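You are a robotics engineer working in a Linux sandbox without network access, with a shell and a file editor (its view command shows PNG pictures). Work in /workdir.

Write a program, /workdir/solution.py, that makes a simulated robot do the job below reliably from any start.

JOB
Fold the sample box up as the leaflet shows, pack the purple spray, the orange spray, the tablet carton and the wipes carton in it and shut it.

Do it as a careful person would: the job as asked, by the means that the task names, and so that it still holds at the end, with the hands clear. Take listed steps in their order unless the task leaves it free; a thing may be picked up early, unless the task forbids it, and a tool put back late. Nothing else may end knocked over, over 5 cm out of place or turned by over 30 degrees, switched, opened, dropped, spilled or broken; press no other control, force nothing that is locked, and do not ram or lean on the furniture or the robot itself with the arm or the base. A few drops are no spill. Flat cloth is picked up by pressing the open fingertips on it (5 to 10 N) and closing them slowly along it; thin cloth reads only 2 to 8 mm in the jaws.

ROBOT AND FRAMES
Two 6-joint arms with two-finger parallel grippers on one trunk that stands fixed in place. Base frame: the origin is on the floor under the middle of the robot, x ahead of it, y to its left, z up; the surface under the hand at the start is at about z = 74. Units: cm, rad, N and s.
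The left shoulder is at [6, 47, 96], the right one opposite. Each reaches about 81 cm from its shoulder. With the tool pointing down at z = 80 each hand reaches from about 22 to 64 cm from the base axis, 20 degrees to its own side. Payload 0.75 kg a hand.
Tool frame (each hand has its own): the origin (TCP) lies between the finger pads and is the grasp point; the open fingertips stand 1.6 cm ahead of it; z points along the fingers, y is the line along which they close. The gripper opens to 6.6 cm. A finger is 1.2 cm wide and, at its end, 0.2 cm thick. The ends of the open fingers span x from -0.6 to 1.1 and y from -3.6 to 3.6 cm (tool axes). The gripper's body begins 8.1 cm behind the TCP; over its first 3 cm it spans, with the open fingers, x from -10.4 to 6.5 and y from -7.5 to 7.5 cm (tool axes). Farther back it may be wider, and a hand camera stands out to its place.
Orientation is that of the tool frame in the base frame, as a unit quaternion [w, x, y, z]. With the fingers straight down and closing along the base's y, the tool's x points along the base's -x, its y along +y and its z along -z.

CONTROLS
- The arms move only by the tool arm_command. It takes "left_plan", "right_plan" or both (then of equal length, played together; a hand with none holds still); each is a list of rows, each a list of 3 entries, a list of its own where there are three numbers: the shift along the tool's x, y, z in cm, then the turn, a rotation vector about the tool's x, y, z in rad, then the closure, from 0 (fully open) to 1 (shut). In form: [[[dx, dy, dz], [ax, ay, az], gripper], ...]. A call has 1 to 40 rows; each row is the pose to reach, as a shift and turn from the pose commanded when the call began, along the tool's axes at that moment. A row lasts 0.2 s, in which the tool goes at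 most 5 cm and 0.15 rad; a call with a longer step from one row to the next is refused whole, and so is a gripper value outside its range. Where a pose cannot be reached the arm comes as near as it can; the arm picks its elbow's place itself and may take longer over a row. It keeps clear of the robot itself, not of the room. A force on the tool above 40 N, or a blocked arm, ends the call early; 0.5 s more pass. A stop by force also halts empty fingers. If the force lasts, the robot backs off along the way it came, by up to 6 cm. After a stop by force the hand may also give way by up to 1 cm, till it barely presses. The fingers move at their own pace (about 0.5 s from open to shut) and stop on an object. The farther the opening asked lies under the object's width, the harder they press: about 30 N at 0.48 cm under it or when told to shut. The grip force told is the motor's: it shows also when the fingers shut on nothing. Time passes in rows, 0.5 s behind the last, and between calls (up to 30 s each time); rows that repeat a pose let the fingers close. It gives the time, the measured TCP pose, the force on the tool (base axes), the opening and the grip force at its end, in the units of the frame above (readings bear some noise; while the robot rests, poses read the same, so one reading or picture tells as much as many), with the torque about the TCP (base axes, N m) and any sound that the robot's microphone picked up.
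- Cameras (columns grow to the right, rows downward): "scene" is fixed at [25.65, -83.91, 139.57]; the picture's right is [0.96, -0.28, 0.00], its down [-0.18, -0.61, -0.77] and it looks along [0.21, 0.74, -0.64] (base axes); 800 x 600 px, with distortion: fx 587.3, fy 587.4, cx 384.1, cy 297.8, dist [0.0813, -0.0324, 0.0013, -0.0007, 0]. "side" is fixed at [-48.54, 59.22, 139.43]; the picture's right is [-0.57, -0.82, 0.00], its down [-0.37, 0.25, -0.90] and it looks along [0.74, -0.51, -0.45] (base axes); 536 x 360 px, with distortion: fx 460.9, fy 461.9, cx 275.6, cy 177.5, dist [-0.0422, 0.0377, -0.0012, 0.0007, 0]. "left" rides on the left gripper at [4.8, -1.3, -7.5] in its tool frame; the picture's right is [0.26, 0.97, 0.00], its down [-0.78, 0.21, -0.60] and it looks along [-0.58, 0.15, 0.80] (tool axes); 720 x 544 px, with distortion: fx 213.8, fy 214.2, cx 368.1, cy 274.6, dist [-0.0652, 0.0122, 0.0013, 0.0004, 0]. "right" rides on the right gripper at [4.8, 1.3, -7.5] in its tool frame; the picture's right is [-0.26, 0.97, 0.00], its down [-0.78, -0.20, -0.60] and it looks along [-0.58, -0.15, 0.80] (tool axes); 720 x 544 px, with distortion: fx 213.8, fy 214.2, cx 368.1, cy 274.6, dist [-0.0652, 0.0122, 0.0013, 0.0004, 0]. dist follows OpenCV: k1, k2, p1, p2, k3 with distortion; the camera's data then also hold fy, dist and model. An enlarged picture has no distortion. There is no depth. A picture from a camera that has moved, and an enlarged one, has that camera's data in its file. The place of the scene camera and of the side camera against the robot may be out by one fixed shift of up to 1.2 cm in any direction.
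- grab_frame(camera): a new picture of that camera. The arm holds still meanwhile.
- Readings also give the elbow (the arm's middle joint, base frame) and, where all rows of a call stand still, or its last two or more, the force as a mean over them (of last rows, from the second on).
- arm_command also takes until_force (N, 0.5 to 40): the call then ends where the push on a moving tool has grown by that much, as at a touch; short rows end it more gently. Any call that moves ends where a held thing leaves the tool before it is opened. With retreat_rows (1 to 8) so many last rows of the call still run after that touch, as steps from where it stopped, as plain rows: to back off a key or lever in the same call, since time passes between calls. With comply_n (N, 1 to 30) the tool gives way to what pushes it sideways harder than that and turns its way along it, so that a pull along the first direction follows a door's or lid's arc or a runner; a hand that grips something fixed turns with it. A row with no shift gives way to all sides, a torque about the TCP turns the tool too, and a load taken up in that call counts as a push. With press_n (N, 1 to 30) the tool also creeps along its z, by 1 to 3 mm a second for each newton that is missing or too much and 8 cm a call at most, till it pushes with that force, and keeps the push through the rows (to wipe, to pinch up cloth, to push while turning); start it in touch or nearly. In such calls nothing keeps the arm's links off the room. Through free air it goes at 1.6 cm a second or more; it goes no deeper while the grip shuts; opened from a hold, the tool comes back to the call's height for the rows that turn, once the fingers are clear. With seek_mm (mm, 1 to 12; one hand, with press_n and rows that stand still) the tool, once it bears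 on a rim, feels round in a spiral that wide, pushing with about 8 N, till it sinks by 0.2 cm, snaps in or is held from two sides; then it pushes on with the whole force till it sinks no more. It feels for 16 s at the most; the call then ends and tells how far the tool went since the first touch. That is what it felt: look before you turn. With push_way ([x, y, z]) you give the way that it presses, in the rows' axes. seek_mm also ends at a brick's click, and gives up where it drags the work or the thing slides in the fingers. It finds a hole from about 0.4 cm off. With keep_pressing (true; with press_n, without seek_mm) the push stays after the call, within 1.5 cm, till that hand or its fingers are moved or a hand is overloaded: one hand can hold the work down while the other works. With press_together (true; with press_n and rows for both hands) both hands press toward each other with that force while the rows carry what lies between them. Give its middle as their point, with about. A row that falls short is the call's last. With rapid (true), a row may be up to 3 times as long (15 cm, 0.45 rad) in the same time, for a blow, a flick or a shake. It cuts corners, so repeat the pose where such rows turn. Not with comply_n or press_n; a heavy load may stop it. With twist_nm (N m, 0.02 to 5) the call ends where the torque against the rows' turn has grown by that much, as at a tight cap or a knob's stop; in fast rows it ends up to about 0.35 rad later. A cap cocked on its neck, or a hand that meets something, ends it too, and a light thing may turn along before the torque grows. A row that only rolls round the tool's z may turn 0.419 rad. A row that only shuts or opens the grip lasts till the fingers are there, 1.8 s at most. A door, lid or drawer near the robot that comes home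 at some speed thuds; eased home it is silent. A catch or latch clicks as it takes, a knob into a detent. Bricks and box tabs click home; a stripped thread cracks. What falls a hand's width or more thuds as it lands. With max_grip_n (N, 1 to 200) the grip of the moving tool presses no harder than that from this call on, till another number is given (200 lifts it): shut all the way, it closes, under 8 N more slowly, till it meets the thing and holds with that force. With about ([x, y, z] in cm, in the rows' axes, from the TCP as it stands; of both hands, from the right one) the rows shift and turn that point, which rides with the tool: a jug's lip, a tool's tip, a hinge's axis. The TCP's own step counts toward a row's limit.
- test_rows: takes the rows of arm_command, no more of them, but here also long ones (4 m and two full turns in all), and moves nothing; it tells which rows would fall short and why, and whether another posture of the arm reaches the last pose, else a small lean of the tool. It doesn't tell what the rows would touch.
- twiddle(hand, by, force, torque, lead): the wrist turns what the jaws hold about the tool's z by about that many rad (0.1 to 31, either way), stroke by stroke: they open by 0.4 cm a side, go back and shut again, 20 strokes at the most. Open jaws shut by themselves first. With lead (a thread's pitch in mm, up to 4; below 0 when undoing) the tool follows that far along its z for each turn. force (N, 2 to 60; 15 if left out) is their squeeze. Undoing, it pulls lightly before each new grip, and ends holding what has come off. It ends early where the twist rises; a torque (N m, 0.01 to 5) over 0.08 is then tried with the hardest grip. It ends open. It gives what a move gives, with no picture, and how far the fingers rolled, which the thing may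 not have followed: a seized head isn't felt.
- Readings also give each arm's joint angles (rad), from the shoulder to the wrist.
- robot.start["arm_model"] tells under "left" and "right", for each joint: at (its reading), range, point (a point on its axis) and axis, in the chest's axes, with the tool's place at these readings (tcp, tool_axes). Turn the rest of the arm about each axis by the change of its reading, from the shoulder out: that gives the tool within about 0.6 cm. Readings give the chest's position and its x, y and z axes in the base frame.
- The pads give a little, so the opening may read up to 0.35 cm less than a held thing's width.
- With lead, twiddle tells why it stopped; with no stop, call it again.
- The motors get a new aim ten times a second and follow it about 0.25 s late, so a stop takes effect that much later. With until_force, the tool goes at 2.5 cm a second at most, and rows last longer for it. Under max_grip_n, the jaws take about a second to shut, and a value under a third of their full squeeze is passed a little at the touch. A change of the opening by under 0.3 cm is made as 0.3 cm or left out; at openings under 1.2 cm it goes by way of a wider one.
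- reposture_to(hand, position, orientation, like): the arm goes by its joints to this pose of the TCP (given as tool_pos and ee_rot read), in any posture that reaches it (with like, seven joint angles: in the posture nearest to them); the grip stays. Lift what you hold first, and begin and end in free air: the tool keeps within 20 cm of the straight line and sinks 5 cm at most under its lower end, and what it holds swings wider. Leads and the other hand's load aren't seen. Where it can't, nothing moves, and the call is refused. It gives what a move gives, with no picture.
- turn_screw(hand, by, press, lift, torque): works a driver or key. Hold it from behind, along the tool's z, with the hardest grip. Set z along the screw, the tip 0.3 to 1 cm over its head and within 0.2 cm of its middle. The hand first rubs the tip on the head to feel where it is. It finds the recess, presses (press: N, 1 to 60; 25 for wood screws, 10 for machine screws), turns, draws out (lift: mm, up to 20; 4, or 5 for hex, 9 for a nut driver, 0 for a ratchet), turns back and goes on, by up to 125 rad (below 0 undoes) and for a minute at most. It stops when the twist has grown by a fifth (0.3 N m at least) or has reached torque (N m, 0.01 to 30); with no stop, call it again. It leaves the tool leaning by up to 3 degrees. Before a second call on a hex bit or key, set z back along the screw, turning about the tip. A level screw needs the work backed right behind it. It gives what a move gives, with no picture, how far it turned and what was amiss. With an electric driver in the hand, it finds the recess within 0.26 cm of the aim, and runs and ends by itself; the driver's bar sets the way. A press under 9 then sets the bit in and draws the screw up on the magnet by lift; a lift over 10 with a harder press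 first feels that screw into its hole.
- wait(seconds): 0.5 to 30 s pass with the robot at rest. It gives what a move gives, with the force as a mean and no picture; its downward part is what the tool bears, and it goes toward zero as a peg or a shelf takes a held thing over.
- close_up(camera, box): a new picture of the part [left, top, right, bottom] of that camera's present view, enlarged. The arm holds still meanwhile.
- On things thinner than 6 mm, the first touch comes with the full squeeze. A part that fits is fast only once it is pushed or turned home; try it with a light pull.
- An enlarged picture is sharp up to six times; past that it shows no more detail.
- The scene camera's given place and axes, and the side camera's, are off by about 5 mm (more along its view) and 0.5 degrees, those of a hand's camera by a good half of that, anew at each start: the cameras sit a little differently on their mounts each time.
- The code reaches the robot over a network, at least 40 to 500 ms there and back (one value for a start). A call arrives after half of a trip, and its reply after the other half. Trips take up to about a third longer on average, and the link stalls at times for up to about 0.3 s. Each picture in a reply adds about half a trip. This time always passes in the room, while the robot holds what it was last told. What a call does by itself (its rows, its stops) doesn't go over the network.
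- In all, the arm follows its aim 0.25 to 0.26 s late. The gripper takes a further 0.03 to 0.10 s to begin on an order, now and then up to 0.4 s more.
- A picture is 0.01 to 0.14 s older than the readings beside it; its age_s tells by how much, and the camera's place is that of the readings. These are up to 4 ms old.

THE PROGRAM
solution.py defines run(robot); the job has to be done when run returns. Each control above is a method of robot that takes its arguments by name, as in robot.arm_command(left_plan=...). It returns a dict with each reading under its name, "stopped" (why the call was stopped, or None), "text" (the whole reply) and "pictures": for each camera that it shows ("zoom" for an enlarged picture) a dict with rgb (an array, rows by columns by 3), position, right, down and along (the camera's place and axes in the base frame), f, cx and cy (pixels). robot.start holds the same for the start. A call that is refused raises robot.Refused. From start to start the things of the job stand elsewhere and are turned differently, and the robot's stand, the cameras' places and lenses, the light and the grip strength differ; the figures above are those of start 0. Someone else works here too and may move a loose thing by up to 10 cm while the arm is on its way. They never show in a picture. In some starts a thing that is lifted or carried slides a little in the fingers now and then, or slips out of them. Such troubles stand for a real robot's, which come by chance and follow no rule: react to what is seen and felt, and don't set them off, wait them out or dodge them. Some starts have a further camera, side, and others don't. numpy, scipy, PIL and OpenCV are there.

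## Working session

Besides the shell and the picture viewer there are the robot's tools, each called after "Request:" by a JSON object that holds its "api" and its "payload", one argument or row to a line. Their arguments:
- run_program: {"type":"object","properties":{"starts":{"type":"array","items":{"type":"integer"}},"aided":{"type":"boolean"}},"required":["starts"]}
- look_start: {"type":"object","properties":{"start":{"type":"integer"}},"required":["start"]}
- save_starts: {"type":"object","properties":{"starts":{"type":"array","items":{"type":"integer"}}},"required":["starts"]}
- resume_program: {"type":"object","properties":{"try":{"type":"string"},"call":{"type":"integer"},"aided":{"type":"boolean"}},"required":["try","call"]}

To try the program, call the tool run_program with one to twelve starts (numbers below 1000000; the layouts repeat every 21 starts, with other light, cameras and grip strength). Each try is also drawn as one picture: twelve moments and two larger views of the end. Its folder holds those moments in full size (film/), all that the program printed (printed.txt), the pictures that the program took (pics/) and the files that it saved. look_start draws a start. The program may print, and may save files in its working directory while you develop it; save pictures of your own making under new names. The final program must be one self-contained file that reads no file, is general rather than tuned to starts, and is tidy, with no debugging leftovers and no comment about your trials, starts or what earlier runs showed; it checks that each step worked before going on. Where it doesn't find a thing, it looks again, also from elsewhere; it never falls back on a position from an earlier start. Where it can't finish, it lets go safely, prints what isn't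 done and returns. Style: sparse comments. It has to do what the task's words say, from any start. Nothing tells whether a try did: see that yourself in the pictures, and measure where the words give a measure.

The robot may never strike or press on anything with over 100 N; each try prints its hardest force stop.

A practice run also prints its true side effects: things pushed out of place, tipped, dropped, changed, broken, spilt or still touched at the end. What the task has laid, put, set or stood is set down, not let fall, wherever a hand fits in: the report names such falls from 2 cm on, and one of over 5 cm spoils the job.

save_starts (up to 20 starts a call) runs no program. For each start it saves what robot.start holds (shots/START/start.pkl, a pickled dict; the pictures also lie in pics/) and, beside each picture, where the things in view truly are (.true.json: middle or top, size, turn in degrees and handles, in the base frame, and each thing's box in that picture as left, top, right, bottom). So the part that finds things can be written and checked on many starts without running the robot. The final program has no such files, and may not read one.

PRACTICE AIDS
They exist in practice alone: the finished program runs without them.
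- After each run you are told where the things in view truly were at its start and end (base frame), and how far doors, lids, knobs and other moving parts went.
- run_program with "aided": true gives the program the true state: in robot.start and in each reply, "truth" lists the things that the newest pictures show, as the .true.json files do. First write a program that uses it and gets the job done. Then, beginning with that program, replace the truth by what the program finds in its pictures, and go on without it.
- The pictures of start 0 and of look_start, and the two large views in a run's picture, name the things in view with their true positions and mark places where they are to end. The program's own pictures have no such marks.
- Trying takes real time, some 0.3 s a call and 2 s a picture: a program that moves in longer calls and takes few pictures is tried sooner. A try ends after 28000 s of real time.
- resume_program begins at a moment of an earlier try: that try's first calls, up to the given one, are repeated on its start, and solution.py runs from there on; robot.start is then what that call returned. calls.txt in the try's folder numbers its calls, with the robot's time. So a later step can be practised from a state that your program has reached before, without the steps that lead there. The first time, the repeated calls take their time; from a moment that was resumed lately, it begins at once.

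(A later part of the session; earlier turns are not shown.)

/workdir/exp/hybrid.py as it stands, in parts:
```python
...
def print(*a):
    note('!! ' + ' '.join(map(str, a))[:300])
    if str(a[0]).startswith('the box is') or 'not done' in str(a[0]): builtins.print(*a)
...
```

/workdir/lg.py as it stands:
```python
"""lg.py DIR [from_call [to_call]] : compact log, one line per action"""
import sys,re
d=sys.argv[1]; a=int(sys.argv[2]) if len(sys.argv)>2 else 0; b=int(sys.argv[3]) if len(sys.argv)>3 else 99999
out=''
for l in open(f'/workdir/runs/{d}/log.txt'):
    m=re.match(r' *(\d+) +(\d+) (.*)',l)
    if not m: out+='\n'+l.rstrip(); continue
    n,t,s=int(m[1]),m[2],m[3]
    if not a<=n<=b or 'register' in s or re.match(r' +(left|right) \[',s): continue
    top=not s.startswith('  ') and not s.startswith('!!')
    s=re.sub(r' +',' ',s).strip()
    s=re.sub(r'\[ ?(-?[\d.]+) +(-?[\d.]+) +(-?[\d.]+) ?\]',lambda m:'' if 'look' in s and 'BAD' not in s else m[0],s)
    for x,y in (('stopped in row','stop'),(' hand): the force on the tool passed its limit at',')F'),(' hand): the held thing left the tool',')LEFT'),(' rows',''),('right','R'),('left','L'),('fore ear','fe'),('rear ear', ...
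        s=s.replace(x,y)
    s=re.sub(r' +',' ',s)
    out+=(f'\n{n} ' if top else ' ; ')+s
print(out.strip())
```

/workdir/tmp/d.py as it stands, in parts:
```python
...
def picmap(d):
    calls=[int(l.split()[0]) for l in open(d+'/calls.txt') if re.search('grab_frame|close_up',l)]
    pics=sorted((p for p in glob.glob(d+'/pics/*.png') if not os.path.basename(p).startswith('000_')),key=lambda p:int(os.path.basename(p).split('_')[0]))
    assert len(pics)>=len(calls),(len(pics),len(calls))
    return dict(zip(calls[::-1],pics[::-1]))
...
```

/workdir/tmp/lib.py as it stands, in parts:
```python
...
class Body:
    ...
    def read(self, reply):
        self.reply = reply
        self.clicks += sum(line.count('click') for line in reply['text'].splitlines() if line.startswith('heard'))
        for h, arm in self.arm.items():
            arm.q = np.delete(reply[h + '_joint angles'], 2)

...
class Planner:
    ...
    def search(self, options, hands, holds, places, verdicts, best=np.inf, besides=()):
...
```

```bash
cd /workdir; cat > tmp/strokes.py <<'EOF'
import sys,re,glob
rows=[]
for d in sorted(sum([glob.glob(f'/workdir/runs/{r}_start*') for r in sys.argv[2:]],[])):
    L=open(d+'/log.txt').read().split('\n'); cur=None; last={}
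    for l in L:
        m=re.match(r' *(\d+) +\d+ stroke (\w+) (\S+) \((.*)\) plan (\d+) peak (\d+)',l)
        if m: cur=dict(d=d.split('/')[-1].replace('_start',':'),n=m[1],h=m[2][0],name=m[3],args=m[4].replace(' ',''),plan=int(m[5]),peak=int(m[6]),start=last.get(m[3],0),op='',got='',rest='',stop='',miss=''); rows.append(cur); continue
        if not cur: continue
        if m:=re.search(r'miss \w+ (\S+)',l): cur['miss']=m[1]
        if m:=re.search(r'op (\S+) (\d+)N.*=(-?\d+)',l): cur['op']=m[1]+' '+m[2]+'N'; cur['got']=int(m[3])
        if m:=re.search(r'!! (.*)',l): cur['stop']=re.sub(r'\(.*limit at|stopped in row ','',m[1])[:30]
        if 'resent' in l: cur['stop']+='R'
        if m:=re.search(r'look.*\| (\(.*\)) .*?'+re.escape(cur['name'])+r'=(-?\d+)',l): cur['rest']=last[cur['name']]=int(m[2]); cur['at']=m[1]; cur=None
kind=sys.argv[1]
for r in rows:
    flat=r['start']<7; ok=r['got']!='' and r['got']>r['plan']-14
    if kind=='flat' and flat or kind=='bad' and not flat and (not ok or r['stop']): print(r['d'],r['n'],r['h'],r['name'],r['args'],f"k{r['peak']} m{r['miss']} {r['start']}>p{r['plan']} {r['op']} ->{r['got']}/{r['rest']}",r['stop'],r.get('at',''))
import collections
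c=collections.Counter((r['h'],r['name'],'flat' if r['start']<7 else 'on',r['got']!='' and r['got']>r['plan']-14) for r in rows)
for k in sorted({k[:3] for k in c}): print(*k,f"{c[k+(True,)]}/{c[k+(True,)]+c[k+(False,)]}",end='; ')
EOF
python3 tmp/strokes.py flat 095 | grep -v "^095:26" | grep "side\|;"; echo; grep -h -A2 surveyed runs/095_start26/log.txt | cut -c1-200
```

```text
095:21 119 r side+ 5.5,0,-1 k30 m-0.01 0>p43 5.79(5.99) 8N ->42/16  (42.6,-14.4,-16)
095:21 264 r side- -5.5,0,-1 k33 m-0.11 0>p43 4.61(6.00) 0N ->1/1  (40.7,-13.8,-15)
095:21 289 r side- -5.5,0,1 k33 m-0.04 1>p42 5.02(6.01) 0N ->17/17  (41.4,-14.1,-15)
095:24 136 r side+ 3,0,-1 k29 m-0.04 0>p43 4.68(5.99) 0N ->0/0  (37.0,-15.8,9)
095:24 162 r side+ 0,0,1 k30 m-0.11 0>p42 4.77(6.02) 0N ->13/13  (36.5,-16.0,10)
095:24 364 r side- -5.5,0,-1 k33 m 0>p45  ->/0 a move would fall short: right (38.2,-13.1,0)
095:24 402 r side- -3,0,1 k33 m0.02 0>p45 4.68(6.04) 0N ->0/0  (40.5,-16.4,-36)
095:24 426 r side- 0,-12,1 k33 m0.06 0>p43 4.56(5.98) 0N ->0/0  (40.8,-16.7,-36)
095:24 449 r side- -5.5,12,1 k33 m-0.02 0>p43 4.59(5.98) 0N ->3/3  (41.2,-16.9,-36)
095:24 472 r side- -3,0,1 k33 m-0.01 3>p46 5.24(6.00) 4N ->40/19  (42.2,-17.8,-36)
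095:28 137 r side+ 5.5,0,1 k31 m-0.07 0>p43 4.51(5.99) 0N ->0/0  (33.4,-10.0,10)
095:28 162 r side+ 5.5,0,-1 k29 m-0.15 0>p42 4.45(6.01) 0N ->0/0  (31.4,-10.8,11)
095:28 185 r side+ 5.5,-12,-1 k29 m-0.17 0>p42 6.06(6.02) 7N ->44/18  (30.9,-10.9,11)
095:28 404 r side- -5.5,0,1 k33 m-0.03 0>p43 5.77(5.99) 7N ->41/17  (40.6,-14.4,-36)
095:30 121 r side+ 5.5,0,-1 k31 m-0.08 0>p43 4.64(5.99) 0N ->5/5  (37.9,-9.0,-4)
095:30 144 r side+ 5.5,0,-1 k31 m-0.09 5>p47 5.67(5.98) 7N ->48/22  (37.0,-9.1,-4)
095:30 281 r side- -5.5,0,1 k33 m-0.04 0>p43 5.97(5.98) 8N ->43/18  (39.3,-9.4,-35)
095:32 157 r side+ 0,-12,-1 k30 m-0.05 0>p43 5.78(5.98) 9N ->42/17  (31.3,-16.3,39)
095:32 332 r side- -3,0,-1 k33 m-0.09 0>p44 4.88(6.06) 0N ->17/13  (39.7,-14.4,-12)
095:34 119 r side+ 5.5,0,-1 k30 m-0.06 0>p43 5.84(5.99) 6N ->42/17  (43.0,-8.9,-27)
095:34 266 r side- -5.5,0,1 k34 m-0.09 0>p42 4.62(6.02) 0N ->0/0  (41.6,-8.1,-26)
095:34 290 r side- -5.5,-12,1 k33 m-0.06 0>p42 4.48(6.03) 0N ->0/0  (41.7,-8.4,-26)
095:34 330 r side- -5.5,0,-1 k33 m-0.20 0>p42 4.52(6.02) 0N ->1/1  (40.6,-10.8,-13)
095:34 353 r side- -3,-12,-1 k33 m-0.13 1>p42 5.75(6.01) 6N ->42/17  (41.2,-11.0,-13)
095:37 143 r side+ 5.5,0,-1 k31 m-0.13 0>p43 4.38(5.99) 0N ->0/0  (34.7,-9.3,1)
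095:37 167 r side+ 0,12,-1 k30 m-0.10 0>p42 5.2(6.04) 8N ->38/16  (33.0,-9.7,2)
095:37 304 r side- -3,0,1 k34 m-0.24 0>p42 4.62(6.02) 0N ->0/0  (39.8,-6.9,-36)
095:37 328 r side- -3,-12,1 k33 m-0.19 0>p42 5.07(6.01) 7N ->36/16  (41.0,-7.7,-37)
l side+ flat 0/14; r flap flat 3/8; r flap on 11/12; r side+ flat 6/12; r side+ on 28/33; r side- flat 5/16; r side- on 35/38; r wing+ flat 3/8; r wing+ on 14/14; r wing- flat 0/7; r wing- on 16/16; 

 112  137 surveyed (46.0,-3.0,22)  22.01 edge 29.0 fixed ['scene', 'side'] n [13, 13] misfit 0.72 | (46.2,-2.8,22) 
 112  137    left [-0.65 -0.26  0.12  2.7  -0.39 -0.23 -0.03  0.1   0.05 -0.2   0.31  0.02  0.24  0.04 -0.43 -0.2  -0.23 -0.01]
 112  137    right [-0.8   0.72 -0.3   2.01  1.32 -2.8  -0.04 -0.17  0.14  0.3  -0.25 -0.03 -0.08  0.08  0.28  0.28 -0.03 -0.05]
```

```bash
cd /workdir; python3 lg.py 095_start37 1470 | cut -c1-1500; echo; python3 lg.py 095_start37 | grep -a "roll L" | cut -c1-1200; echo; python3 lg.py 095_start32 1090 | cut -c1-900
```

```text
1474 pick L wipes carton (Grip(spin180,lean-24,along1.2,width4.5),10) err -0.0,0.6,-0 true 62.2,25.3,75.0,104 tilt 0 ; between True err 0.7,1.4,85 true 62.2,25.3,75.0,104 tilt 0 ; !! the wipes carton is not between the fingers ; lk4 BAD [-0.56 0.92 0.15] {'f': 65,'i': 62,'fe+': 8,'fe-': 5} (38.9,2.2,-4) ; check wipes carton False [22.54 23.59 0.3 ] 107 err -0.0,0.5,-0 true 62.2,25.3,75.0,104 tilt 0
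1499 pick L wipes carton (Grip(spin0,lean12,along1.2,width4.5),-10) err -0.2,0.4,-0 true 62.2,25.3,75.0,104 tilt 0 ; between True err -0.1,0.4,-2 true 62.2,25.3,75.0,104 tilt 0 ; mL-0.34 ; gripped 4.6 7.5N err -0.1,0.4,-0 true 62.1,25.3,75.0,104 tilt 0 ; lk3 BAD [ 0.19 0.83 -0.51] {'f': 67,'rim': 12,'i': 71,'fe+': 9,'fe-': 5} (38.9,2.2,-4)
1521 put [-4.49 3.39 0.3 ] -89 cost 0.0 op 4.42 err -0.9,0.5,1 true 35.7,6.7,81.8,-94 tilt 3 ; down -0.07 op 4.41 err -0.9,1.4,1 true 35.7,5.8,75.3,-94 tilt 0 ; check wipes carton True [-3.5 2.49 0.3 ] 90 err 0.0,0.4,0 true 35.7,5.8,75.3,-94 tilt 0 ; check purple spray True [-0.3 -5.82 0.3 ] -180 err -0.1,0.4,0 true 38.4,-2.7,75.9,176 tilt 90 ; check orange spray True [-0.67 -2.04 0.3 ] 0 err 0.2,0.4,0 true 38.0,1.1,75.8,-4 tilt 90 ; check tablet carton True [4.11 2.13 0.3 ] 90 err 0.1,0.4,-0 true 43.2,4.9,75.4,-94 tilt 0 ; check wipes carton True [-3.49 2.49 0.3 ] 89 err 0.0,0.4,-1 true 35.7,5.8,75.3,-94 tilt 0 ; lk1 {'f': 65,'rim': 11,'i': 71,'fe+': 6,'fe-': 5} (38.9,2.2,-4) ; lk1 {'f': 62,'rim': 10,'i': 71} (38.9,2.2,-4)
1556 push 0 -55 0 -46 (38.9,2.2,-4) back28 lid-1 flap62 re+94 re-87 w+88 w-88 ; mL-0.92 ; ajar (38.6,10.0,-2) back88 lid5 flap62 w+88 w-88 ; caught (38.9,15.6,-2) back37 lid1 flap101 ; tuck [ 0. 0. -0.] (38.9,15.7,-3) back38 lid1 flap102 ; tuck [0. 0. 0.] (38.9,15.7,-3) back38 lid1 flap102 ; rolled (38.9,15.7,-3) back37 lid1 flap93 ; pressed (38.9,15.7,-3) back37 lid1 flap93 w+88 w-88 ; lk12 LOST (38.9,15.7,-3) lid0 ; !! the box cannot be made out ; lk12 LOST (38.9,15.7,-3) lid0 ; !! the box cannot be made out; not done: shutting it

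811 roll L 12 ; m-0.06 ; op 0.25 0N (36.2,-4.4,11) f61 rim8 i7 s+89 s-88 fe+90 fe-87 ; op 4.67 0N (36.2,-4.4,11) f91 rim13 i10 s+89 s-88 fe+90 fe-90 ; op 6.04 0N (36.2,-4.4,11) f91 rim45 i12 s+89 s-88 fe+91 fe-90 ; op 4.71 0N (36.2,-4.4,11) f88 rim97 i13 s+90 s-90 fe+90 fe-90 ; op 4.07 2N (36.2,-4.4,11) f88 rim97 i55 s+90 s-90 fe+90 fe-90 ; op 2.73 2N (36.1,-4.4,11) f89 rim97 i62 s+90 s-90 fe+90 fe-90 ; op 1.73 24N (36.1,-4.3,11) f89 rim83 i82 s+89 s-90 fe+90 fe-90 ; seat op 1.64 clicks 0 (36.1,-4.3,11) f89 rim79 i89 ; seat op 1.74 clicks 0 (36.1,-4.3,11) f89 rim79 i89 ; seat op 1.85 clicks 0 (36.1,-4.3,11) f89 rim78 i90 ; seat op 1.85 clicks 0 (36.1,-4.3,11) f89 rim77 i92 ; lk6 {'fe+': 8,'fe-': -6} (35.9,-4.5,11) f90 rim70 i106 s+89 s-90 fe+90 fe-90 ; lk1 {'fe+': 8,'fe-': -6} (35.9,-4.5,11)

; top op 0.23 (39.6,-9.8,-21) back-0 lid2 re+92 re-92 w+89 w-88 ; lk12 {'rim': -5} (39.4,-10.0,-23) back26 lid-1 ; check purple spray False [-14.68 26.07 0.3 ] 26 err 1.3,-0.3,0 true 35.3,20.0,76.1,3 tilt 90 ; lk1 {'rim': -5} (39.4,-10.0,-23) ; lk1 {'rim': -4,'i': 4,'flap': -5} (31.7,-1.2,-11)
1150 drag R to (31.8,-1.1,-12) (31.7,-1.2,-11) s+90 s-91
1160 pick L purple spray (Grip(spin0,lean-12,along0,width3.1),0) err 0.9,0.0,2 true 35.3,20.0,76.1,3 tilt 90 ; between True err 1.1,-0.1,0 true 35.3,20.0,76.1,3 tilt 90 ; mL0.23 ; gripped 3.0 11.8N err 0.7,0.1,2 true 35.5,19.9,76.2,3 tilt 90 ; !! stop 4 (L)LEFT,of 4 ; lk1 {'i': 4,'flap': -5} (31.7,-1.2,-11) ; !! the purple spray has slipped out of the fingers ; !! the purple spray is not to be seen; not done: packing it,shutting it
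```

```bash
cd /workdir; for s in 34 24 32 28 30; do python3 lg.py 095_start$s | grep -a "roll [LR]" | sed -e 's/ s+[0-9]* s-[0-9]* fe+[0-9]* fe-[0-9]*//g' -e 's/([-0-9.,]*)//g' | cut -c1-620; done; grep -ah "sweep\|bent" runs/095_start*/log.txt | awk '/sweep/{a=$4" "$5" "$6" "$9" "$10$11" "$(NF-2)" "$NF; next} {print a, "=>", $(NF-2), $NF}' | sed 's/side//g; s/ear//g' | cut -c1-90 | awk '{printf "%s | ", $0; if (NR%2==0) print ""}'
```

```text
847 roll L -42 ; m-0.08 ; op 0.25 0N  f52 rim19 i14 ; op 4.68 0N  f90 rim15 i8 ; op 6.01 0N  f91 rim45 i12 ; op 4.75 1N  f90 rim98 i14 ; op 4.16 2N  f89 rim97 i60 ; op 2.73 3N  f89 rim96 i63 ; op 1.37 31N  f90 rim71 i100 ; seat op 0.92 clicks 0  f90 rim77 i103 ; seat op 0.92 clicks 2  f90 rim80 i101
967 roll L -42 ; m-0.15 ; op 0.22 0N  f54 rim15 i14 ; op 4.65 0N  f91 rim12 i10 ; op 5.95 0N  f91 rim48 i13 ; op 4.77 2N  f90 rim98 i15 ; op 4.22 3N  f90 rim97 i60 ; op 2.82 4N  f89 rim97 i62 ; resent 5 ; op 0.93 10N  f90 rim71 i109 ; seat op 0.93 clicks 2  f90 rim79 i101
772 roll L -42 ; m-0.06 ; op 0.4 0N  f55 rim15 i14 ; op 4.72 0N  f91 rim13 i11 ; op 6.04 1N  f91 rim48 i13 ; op 4.69 1N  f89 rim97 i14 ; op 4.22 3N  f89 rim98 i61 ; op 2.81 2N  f89 rim97 i62 ; op 1.75 19N  f89 rim80 i86 ; seat op 0.92 clicks 0  f90 rim72 i108 ; seat op 0.96 clicks 2  f90 rim80 i101
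837 roll L -42 ; m-0.13 ; op 0.33 0N  f55 rim14 i14 ; op 4.71 0N  f91 rim13 i10 ; op 6.01 0N  f91 rim45 i13 ; op 4.78 1N  f88 rim98 i15 ; op 4.04 2N  f89 rim97 i61 ; op 2.76 4N  f89 rim97 i62 ; op 1.69 22N  f89 rim80 i87 ; seat op 0.88 clicks 0  f90 rim70 i110 ; seat op 0.9 clicks 0  f90 rim79 i102 ; !! stop 3 (L)F 40 N,of 3 ; lk12 {'rim': 27,'i': -18,'fe+': 18,'fe-': 7}  f90 rim80 i99 ; lk1 {'rim': 21,'i': -20,'fe+': 16,'fe-': 7} 
825 roll L -42 ; m-0.09 ; op 0.24 0N  f57 rim13 i12 ; op 4.72 0N  f91 rim13 i11 ; op 6.13 0N  f91 rim44 i13 ; op 4.72 1N  f90 rim98 i13 ; op 4.05 2N  f90 rim97 i60 ; op 2.73 2N  f89 rim96 i62 ; op 1.35 31N  f91 rim70 i102 ; seat op 0.92 clicks 0  f90 rim78 i103 ; seat op 0.95 clicks 2  f90 rim80 i100
left fore + h15 [0. +=88 +=-36 => +=82 +=172 | left fore - h15 [12.24.] -=90 -=-39 => -=82 -=172 | 
right r + h15 [0. +=82 +=-36 => +=73 +=172 | right r - h30 [0. -=82 -=-39 => -=72 -=172 | 
left fore + h0 [0. +=88 +=-29 => +=82 +=165 | left fore - h15 [12.14.] -=90 -=-39 => -=74 -=164 | 
right r + h0 [12.34.] +=88 +=-38 => +=82 +=156 | right r + h0 [12.34.] +=78 +=83 => +=74 +=159 | 
right r - h45 [0. -=80 -=-41 => -=72 -=172 | left fore + h15 [0. +=89 +=-39 => +=82 +=172 | 
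left fore - h15 [12.24.] -=91 -=-41 => -=82 -=172 | right r + h15 [0. +=89 +=-39 => +=79 +=166 | 
right r - h30 [0. -=82 -=-41 => -=74 -=172 | left fore + h15 [0. +=89 +=-39 => +=82 +=172 | 
left fore - h15 [0. -=88 -=-39 => -=79 -=168 | right r + h0 [12.34.] +=89 +=-39 => +=84 +=157 | 
right r + h0 [12.34.] +=77 +=84 => +=70 +=162 | right r - h30 [0. -=89 -=-39 => -=75 -=168 | 
left fore + h15 [12.24.] +=89 +=-38 => +=82 +=171 | left fore - h15 [12.24.] -=90 -=-39 => -=82 -=171 | 
right r + h15 [0. +=82 +=-38 => +=75 +=172 | right r - h30 [0. -=82 -=-39 => -=70 -=172 | 
left fore + h15 [12.34.] +=88 +=-37 => +=82 +=170 | left fore - h15 [0. -=87 -=-29 => -=71 -=165 | 
right r + h0 [12.34.] +=88 +=-37 => +=81 +=157 | right r + h0 [12.34.] +=79 +=82 => +=71 +=161 | 
right r - h45 [0. -=78 -=-40 => -=69 -=172 | left fore + h15 [0. +=88 +=-36 => +=81 +=172 | 
left fore - h15 [0. -=89 -=-38 => -=72 -=164 | right r + h0 [12.34.] +=82 +=-36 => +=75 +=160 | 
right r + h15 [12.24.] +=73 +=84 => +=66 +=172 | right r - h30 [0. -=89 -=-39 => -=73 -=167 | 
```

```bash
cd /workdir; sed -n '1156,1190p' runs/095_start32/calls.txt | cut -c1-150 | tr '\n' ';'; echo; tail -12 runs/095_start32/log.txt | cut -c1-200; cat runs/095_start32/printed.txt | tail -5; cat > tmp/mont.py <<'EOF'
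import sys,glob
from tmp.d import *
d='runs/'+sys.argv[1]; pm=picmap(d); a,b=int(sys.argv[2]),int(sys.argv[3]); ims=[]
for c in sorted(pm):
    if a<=c<=b:
        im=cv2.imread(pm[c]); im=cv2.resize(im,(400,300)); cv2.putText(im,f'{c} '+pm[c].split('_')[-1],(5,18),0,0.6,(0,0,255),2); ims.append(im)
ims=ims[:12]
while len(ims)%3: ims.append(0*ims[0])
cv2.imwrite('tmp/mont.png',np.vstack([np.hstack(ims[i:i+3]) for i in range(0,len(ims),3)]))
EOF
PYTHONPATH=$PYTHONPATH:. python3 tmp/mont.py 095_start32 1160 1188
```

```text
1156 1743.9 s test_rows;1157 1747.9 s arm_command;1158 1748.4 s test_rows;1159 1750.0 s arm_command;1160 1750.5 s grab_frame;1161 1751.2 s test_rows;1162 1753.6 s arm_command;1163 1754.0 s grab_frame;1164 1754.8 s test_rows;1165 1756.6 s arm_command;1166 1757.0 s test_rows;1167 1761.2 s arm_command;1168 1761.6 s test_rows;1169 1763.1 s arm_command;1170 1763.6 s test_rows;1171 1766.9 s arm_command;1172 1768.0 s reposture_to;1173 1768.4 s test_rows;1174 1771.2 s arm_command;1175 1772.3 s reposture_to;1176 1772.7 s test_rows;1177 1774.0 s arm_command;1178 1774.5 s grab_frame;1179 1775.2 s grab_frame;1180 1775.9 s grab_frame;1181 1776.6 s grab_frame;1182 1777.2 s grab_frame;1183 1778.7 s reposture_to;1184 1779.2 s test_rows;1185 1781.6 s arm_command;1186 1782.1 s grab_frame;1187 1783.6 s reposture_to;1188 1784.0 s test_rows;1189 1788.3 s arm_command;1190 1788.7 s grab_frame;
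1132 1691   check purple spray False [-14.68  26.07   0.3 ] 26 | err 1.3,-0.3,0 true 35.3,20.0,76.1,3 tilt 90
1140 1716    look 1 [0.2  0.09 0.66] {'rim': -5} | (39.4,-10.0,-23) 
1150 1731    look 1 [0.18 0.03 0.4 ] {'rim': -4, 'inner': 4, 'flap': -5} | (31.7,-1.2,-11) 
1150 1731  drag right to (31.8,-1.1,-12) | (31.7,-1.2,-11) side+=90 side-=91
1160 1750 pick left purple spray (Grip(spin=0, lean=-12, along=0, width=3.1), 0) | err 0.9,0.0,2 true 35.3,20.0,76.1,3 tilt 90
1163 1754   between True | err 1.1,-0.1,0 true 35.3,20.0,76.1,3 tilt 90
1165 1757    miss left 0.23
1167 1761   gripped 3.0 11.8N | err 0.7,0.1,2 true 35.5,19.9,76.2,3 tilt 90
1171 1767 !! stopped in row 4 (left hand): the held thing left the tool, of 4
1178 1774    look 1 [0.04 0.03 0.27] {'inner': 4, 'flap': -5} | (31.7,-1.2,-11) 
1178 1774 !! the purple spray has slipped out of the fingers
1206 1816 !! the purple spray is not to be seen; not done: packing it, shutting it
the purple spray is not to be seen; not done: packing it, shutting it
```

View /workdir/tmp/mont.png

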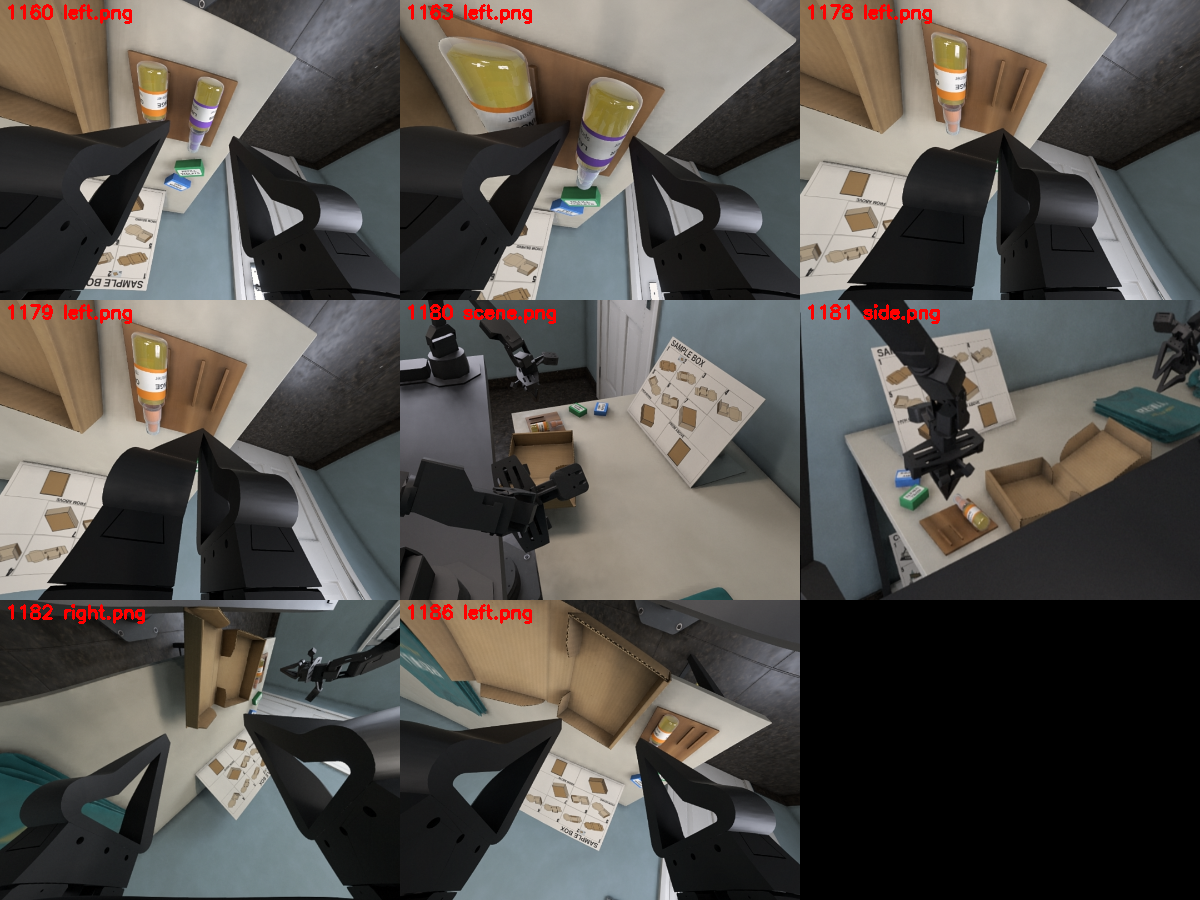

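```bash
cd /workdir; cat src/e_goods.py; grep -a "gripped\|slipped\|left the\|between the\|not in the\| put \|  down " runs/095_start{34,37,24,28,30}/log.txt | sed -e 's/runs.095_start//; s/.log.txt: *[0-9]* *[0-9]*//' -e 's/true [-0-9.]*,[-0-9.]*,//' | grep -v "front=" | cut -c1-100 | awk '{printf "%s%s", ($0 ~ /gripped/ ? "\n" : " ;"), $0}' | sed 's/  */ /g; s/| err/e/g; s/tilt/t/g' | cut -c1-260
```

```text
# ---------------------------------------------------------------- the goods

Kind = namedtuple('Kind', 'name colour size grasp squeeze')
KINDS = [Kind('purple spray', 'purple', (11.6, 3.1, 3.1), -2.0, 14), Kind('orange spray', 'orange', (11.6, 3.1, 3.1), -2.0, 14),
         Kind('tablet carton', 'green', (6.0, 4.0, 2.2), 0.0, 8), Kind('wipes carton', 'blue', (6.0, 4.5, 2.0), 0.0, 8)]
# log(red / green) and log(blue / green)
PALETTE = {'white': (0, 0), 'card': (0.18, -0.22), 'wall': (-0.17, 0.08), 'teal': (-0.6, 0.04), 'yellow': (0.04, -0.4),
           'orange': (0.4, -0.48), 'purple': (0.1, 0.28), 'green': (-0.36, -0.2), 'blue': (-0.34, 0.34), 'salmon': (0.21, -0.1)}
SHADE = {name: index + 1 for index, name in enumerate(PALETTE)}
BLURRED = [('blue', 'wall'), ('green', 'wall'), ('green', 'teal'), ('orange', 'yellow'), ('yellow', 'orange'), ('white', 'wall'),
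           ('salmon', 'card'), ('salmon', 'white')]
WORTH = np.pad([[(1.5 if drawn == seen else 0 if (drawn, seen) in BLURRED else -0.6) * (0.4 if drawn == 'white' else 1)
                 for seen in PALETTE] for drawn in PALETTE], (1, 0))


def rod(start, end, radius, count=2):
    return np.array([(x, radius * cosd(a), 1.55 + radius * sind(a)) for x in np.linspace(start, end, count) for a in range(0, 360, 30)])


@functools.cache
def parts_of(kind):
    """(corners, shade) of the convex parts that show; x runs along the thing from its middle, z up from its underside."""
    length, width, height = kind.size
    if width == height:
        cuts, shades = (-5.7, -3.8, -3.55, -1.5, -0.6, 0.35), ('yellow', kind.colour, 'white', kind.colour, 'yellow')
        return [(rod(a, b, 1.3 if shade == 'yellow' else 1.5), SHADE[shade]) for a, b, shade in zip(cuts, cuts[1:], shades)] + [
            (rod(1.2, 5.4, 0.8), SHADE['purple' if kind.colour == 'purple' else 'salmon'])]
    return [(block((-length / 2, length / 2), (-width / 2, width / 2), (0, height)), SHADE[kind.colour]),
            (block((-2.5, 2.5), (-0.35 * width, 0.35 * width), (height,)), SHADE['white'])]


@functools.cache
def cloud_of(kind):
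    length, width, height = kind.size
    if width == height:
        return np.vstack([rod(-5.8, 0.6, 1.55, 10), rod(1.2, 5.8, 1.05, 7)])
    return block(np.linspace(-length, length, 11) / 2, np.linspace(-width, width, 8) / 2, (0, height / 2, height))


class Item(namedtuple('Item', 'kind x y yaw')):
    """One of the goods where it lies: on the table, the rest or the box's floor, which are all within 3 mm of BASE."""
    BASE = TABLE + CARD

    @property
    def round(self):
        return self.kind.size[1] == self.kind.size[2]

    @property
    def origin(self):
        return np.array([self.x, self.y, self.BASE])

    def world(self, points):
        return np.asarray(points) @ about(UP, self.yaw).T + self.origin

    def points(self):
        return self.world(cloud_of(self.kind))

    def ground(self):
        """The item and, under a spray, its part of the rest."""
        return np.vstack([self.points(), self.world(block(range(-6, 7), (-3.3, -2, 2, 3.3)[:4 * self.round], (0.3,)).reshape(-1, 3))])

    def meets(self, item, margin):
        outlines = [((a.x, a.y), np.add(a.kind.size[:2], margin).tolist(), a.yaw) for a in (self, item)]
        return cv2.rotatedRectangleIntersection(*outlines)[0] > 0

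    def grasp(self, grip, wider, roll=0):
        """The pose that takes it with that grip, rolled about its middle."""
        middle = UP * self.kind.size[2] / 2
        pose = standing(np.array([grip.along, 0, 0.85]), about(EY, grip.lean) @ DOWN, min(grip.width + wider, OPEN))
        R = about(UP, self.yaw + grip.spin) @ about(EX, roll)
        return Pose(self.world(middle + EX * self.kind.grasp) + R @ (pose.p - middle), R @ pose.R, pose.w)


def shades_of(view):
    """For each pixel the nearest colour of the palette; 0 where it is dark or hidden."""
    if view.shades is None:
        red, green, blue = np.moveaxis(np.log(view.rgb + 0.1), 2, 0)
        nearest = np.argmin([(red - green - a) ** 2 + (blue - green - b) ** 2 for a, b in PALETTE.values()], axis=0) + 1
        nearest[(nearest == SHADE['salmon']) & (view.rgb[..., 0] < 0.7)] = SHADE['card']
        view.shades = (nearest * (view.free > 0.5) * (view.rgb.max(2) > np.where(nearest > SHADE['teal'], 0.22, DARK))).astype('u1')
    return view.shades


def likeness(view, item):
    """The areas (cm2) of the item that the picture bears out less those that it belies, and both together."""
    shades, depth = shades_of(view), (item.origin - view.t) @ view.R[:, 2]
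    parts = sorted(((item.world(corners), shade) for corners, shade in parts_of(item.kind)),
                   key=lambda part: -np.linalg.norm(part[0].mean(0) - view.t))
    outlines = [view.pixels(corners) for corners, _ in parts]
    (left, top), (right, bottom) = np.clip([np.vstack(outlines).min(0), np.vstack(outlines).max(0) + 2], 0, shades.shape[::-1]).astype(int)
    if depth < 6 or left == right or top == bottom:
        return np.zeros(2)
    drawn = np.zeros((bottom - top, right - left), 'u1')
    for outline, (_, shade) in zip(outlines, parts):
        cv2.fillConvexPoly(drawn, cv2.convexHull(((outline - [left, top]) * 16).astype('i4')), shade, shift=4)
    worth = WORTH[drawn, shades[top:bottom, left:right]]
    return np.array([worth.sum(), np.abs(worth).sum()]) * (depth / view.f[0]) ** 2 * depth / np.linalg.norm(item.origin - view.t)


def spot(views, kind):
    """The thing of that kind where the pictures show it, or None."""
    def score(place):
        return sum(max(likeness(view, Item(kind, *place))[0], -2) for view in views)

    seeds = []
    for view in views:
        _, _, stats, middles = cv2.connectedComponentsWithStats((shades_of(view) == SHADE[kind.colour]).astype('u1'))
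        for index in 1 + np.argsort(-stats[1:, cv2.CC_STAT_AREA])[:6]:
            ray = view.R @ [*(middles[index] - view.c) / view.f, 1]
            x, y, _ = view.t + ray * (TABLE + 2 - view.t[2]) / min(ray[2], -0.01)
            if stats[index, cv2.CC_STAT_AREA] > 8 and 12 < x < 90 and abs(y) < 50:
                seeds.append((x, y))
    if not seeds:
        return None
    behind = 1.0 if kind.grasp else 0.0
    found = [climb(score, max(((x + behind * cosd(yaw), y + behind * sind(yaw), yaw) for x, y in seeds), key=score),
                   np.diag([1.0, 1.0, 12]), 2) for yaw in range(0, 360, 30)]
    item = Item(kind, *climb(score, max(found, key=lambda entry: entry[1])[0], np.diag([0.2, 0.2, 3]), 2)[0])
    return item if any(good > 6 and good > 0.5 * both for good, both in (likeness(view, item) for view in views)) else None



34 gripped 2.95 12.6N e 0.8,0.1,-1 76.2,262 t 90 ;34 put [ 0.26 -5.74 0.3 ] 180 cost 0.2 op 2.95 e 1.1,-0.0,-1 82.6,181 t 90 ;34 down 0.03 op 2.95 e 1.2,-0.0,-1 75.8,181 t 90
34 gripped 2.95 12.5N e 0.8,-0.3,0 76.2,262 t 90 ;34 put [-1.81 -1.87 0.3 ] -0 cost 8.0 op 2.95 e 0.3,0.2,-1 82.9,1 t 90 ;34 down 0.02 op 2.95 e 0.4,0.2,0 75.8,0 t 90
34 gripped 3.91 7.3N e 0.5,-0.4,-0 75.2,-170 t 0 ;34 put [-3.71 3.55 0.3 ] 90 cost 0.0 op 3.91 e 0.4,-0.1,0 81.9,-90 t 0 ;34 down -0.11 op 3.91 e 0.5,1.0,0 75.4,-90 t 0
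34 gripped 5.92 6.1N e 0.4,-0.2,2 75.1,-108 t 0 ;34 put [3.69 2.88 0.3 ] 0 cost 0.3 op 5.92 e 0.5,0.2,1 81.4,179 t 0 ;34 down -0.07 op 5.94 e 0.4,0.2,1 75.3,179 t 0
37 gripped 2.96 13.2N e 0.2,0.3,2 76.2,11 t 90 ;37 put [-0.05 -5.72 0.3 ] -180 cost 0.2 op 2.95 e 0.1,0.1,1 82.6,178 t 90 ;37 down -0.09 op 2.95 e 0.1,0.0,1 75.8,178 t 90
37 gripped 2.96 11.9N e 0.0,0.5,1 76.2,11 t 90 ;37 put [-0.1 -0.39 0.3 ] 2 cost 9.2 op 2.96 e 0.5,1.5,3 82.6,-4 t 90 ;37 down 0.06 op 2.96 e 0.6,1.6,4 75.8,-5 t 90
37 gripped 3.91 7.8N e -0.3,0.4,0 75.2,-90 t 0 ;37 put [3.37 3.6 0.3 ] 90 cost 0.0 op 3.91 e -0.3,0.3,0 81.1,-94 t 1 ;37 down 0.52 op 3.93 e -0.6,1.5,0 75.4,-94 t 0 ;37 !! the wipes carton is not between the fingers ;37 !! the wipes carton is not between the f
37 gripped 4.6 7.5N e -0.1,0.4,-0 75.0,104 t 0 ;37 put [-4.49 3.39 0.3 ] -89 cost 0.0 op 4.42 e -0.9,0.5,1 81.8,-94 t 3 ;37 down -0.07 op 4.41 e -0.9,1.4,1 75.3,-94 t 0
24 gripped 2.94 11.8N e -0.5,-0.1,0 76.2,174 t 90 ;24 put [-0.09 -5.36 0.3 ] 180 cost 1.0 op 2.94 e -0.4,0.3,-0 82.8,180 t 90 ;24 down -0.01 op 2.94 e -0.4,0.5,-0 75.8,180 t 90
24 gripped 2.94 11.8N e -1.1,-0.0,-0 76.2,175 t 90 ;24 put [-1.37 -2.43 0.3 ] -0 cost 7.6 op 2.94 e 0.1,-0.2,-0 82.5,0 t 90 ;24 down 0.08 op 2.94 e 0.2,-0.2,-0 75.8,0 t 90
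24 gripped 3.91 7.9N e -0.6,0.6,-0 75.2,112 t 0 ;24 put [3.62 2.25 0.3 ] 0 cost 2.3 op 3.91 e -0.9,0.2,0 81.9,-180 t 1 ;24 down -0.08 op 3.91 e -1.1,0.3,0 75.4,-180 t 0
24 gripped 5.92 6.5N e -0.7,0.4,-2 75.1,-138 t 1 ;24 put [19.65 4.69 0.3 ] 30 cost 20.8 op 5.92 e -0.6,0.4,-2 82.0,-148 t 1 ;24 down -0.62 op 5.92 e -0.4,0.5,-1 75.0,-149 t 0
24 gripped 4.4 7.7N e -0.9,0.4,-0 75.1,-148 t 0 ;24 put [16.67 -1.35 0.3 ] -0 cost 20.5 op 4.4 e -0.9,0.1,-1 82.0,-179 t 1 ;24 down -0.34 op 4.4 e -1.1,0.1,0 75.0,-180 t 0 ;24 !! the wipes carton is not between the fingers ;24 !! the wipes carton is not betwee
24 gripped 4.59 8.4N e -0.8,0.2,0 75.0,177 t 0 ;24 put [16.68 4.57 0.3 ] -89 cost 20.5 op 4.59 e -0.3,0.1,0 82.1,90 t 10 ;24 down -0.54 op 4.43 e -0.1,0.1,0 75.1,90 t 2
24 gripped 4.43 6.7N e -0.3,-0.1,1 75.1,89 t 0 ;24 put [-3.79 2.75 0.3 ] 180 cost 2.3 op 4.43 e -0.4,0.2,0 82.0,179 t 0 ;24 down -0.21 op 4.46 e -0.3,0.4,0 75.3,179 t 0
28 gripped 2.96 11.8N e -0.1,-0.2,2 76.2,24 t 90 ;28 put [-0.04 -5.64 0.3 ] -180 cost 0.2 op 2.96 e 0.3,-0.1,2 82.7,168 t 90 ;28 down -0.09 op 2.96 e 0.1,-0.1,2 75.8,168 t 90
28 gripped 2.99 12.4N e 0.1,0.2,3 76.2,24 t 90 ;28 put [-1.45 -1.24 0.3 ] -1 cost 8.9 op 2.99 e 0.1,0.5,2 83.1,-13 t 89 ;28 down -0.07 op 2.98 e 0.4,0.3,2 75.8,-13 t 90
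28 gripped 3.91 6.9N e 0.2,0.2,1 75.2,-72 t 0 ;28 put [-3.61 3.16 0.3 ] 91 cost 0.0 op 3.91 e -0.0,-0.3,1 82.0,-101 t 0 ;28 down -0.09 op 3.93 e -0.1,0.4,1 75.4,-101 t 0
28 gripped 4.65 4.5N e -0.3,0.3,-0 75.0,-115 t 0 ;28 put [3.52 3.26 0.3 ] 90 cost 0.0 op 4.65 e -0.2,0.2,0 82.2,-101 t 10 ;28 down -0.40 op 4.41 e -0.2,0.9,0 75.4,-101 t 1
30 gripped 2.97 12.6N e 0.6,-0.2,0 76.2,-2 t 90 ;30 put [-0.09 -5.68 0.3 ] -180 cost 0.2 op 2.97 e 0.3,-0.2,1 83.0,167 t 90 ;30 down 0.04 op 2.97 e 0.2,-0.2,1 75.8,167 t 90
30 gripped 3.0 12.2N e 0.7,-0.4,3 76.2,-3 t 90 ;30 put [-1.46 -1.59 0.3 ] -1 cost 8.4 op 3.0 e 0.6,0.1,1 82.8,-14 t 89 ;30 down 0.03 op 3.0 e 0.7,0.2,2 75.8,-15 t 90
30 gripped 3.92 7.3N e 0.1,-0.0,-2 75.4,4 t 0 ;30 put [-3.64 3.66 0.3 ] 90 cost 0.0 op 3.92 e 0.6,0.5,-2 81.2,80 t 1 ;30 down 0.41 op 3.94 e 0.5,1.6,-1 75.4,79 t 0
30 gripped 4.43 5.4N e 0.1,-0.0,-0 75.1,38 t 0 ;30 put [3.66 3.32 0.3 ] -90 cost 0.0 op 4.43 e 0.1,-0.6,-0 81.5,-102 t 1 ;30 down 0.25 op 4.46 e 0.2,0.4,1 75.3,-103 t 0
```

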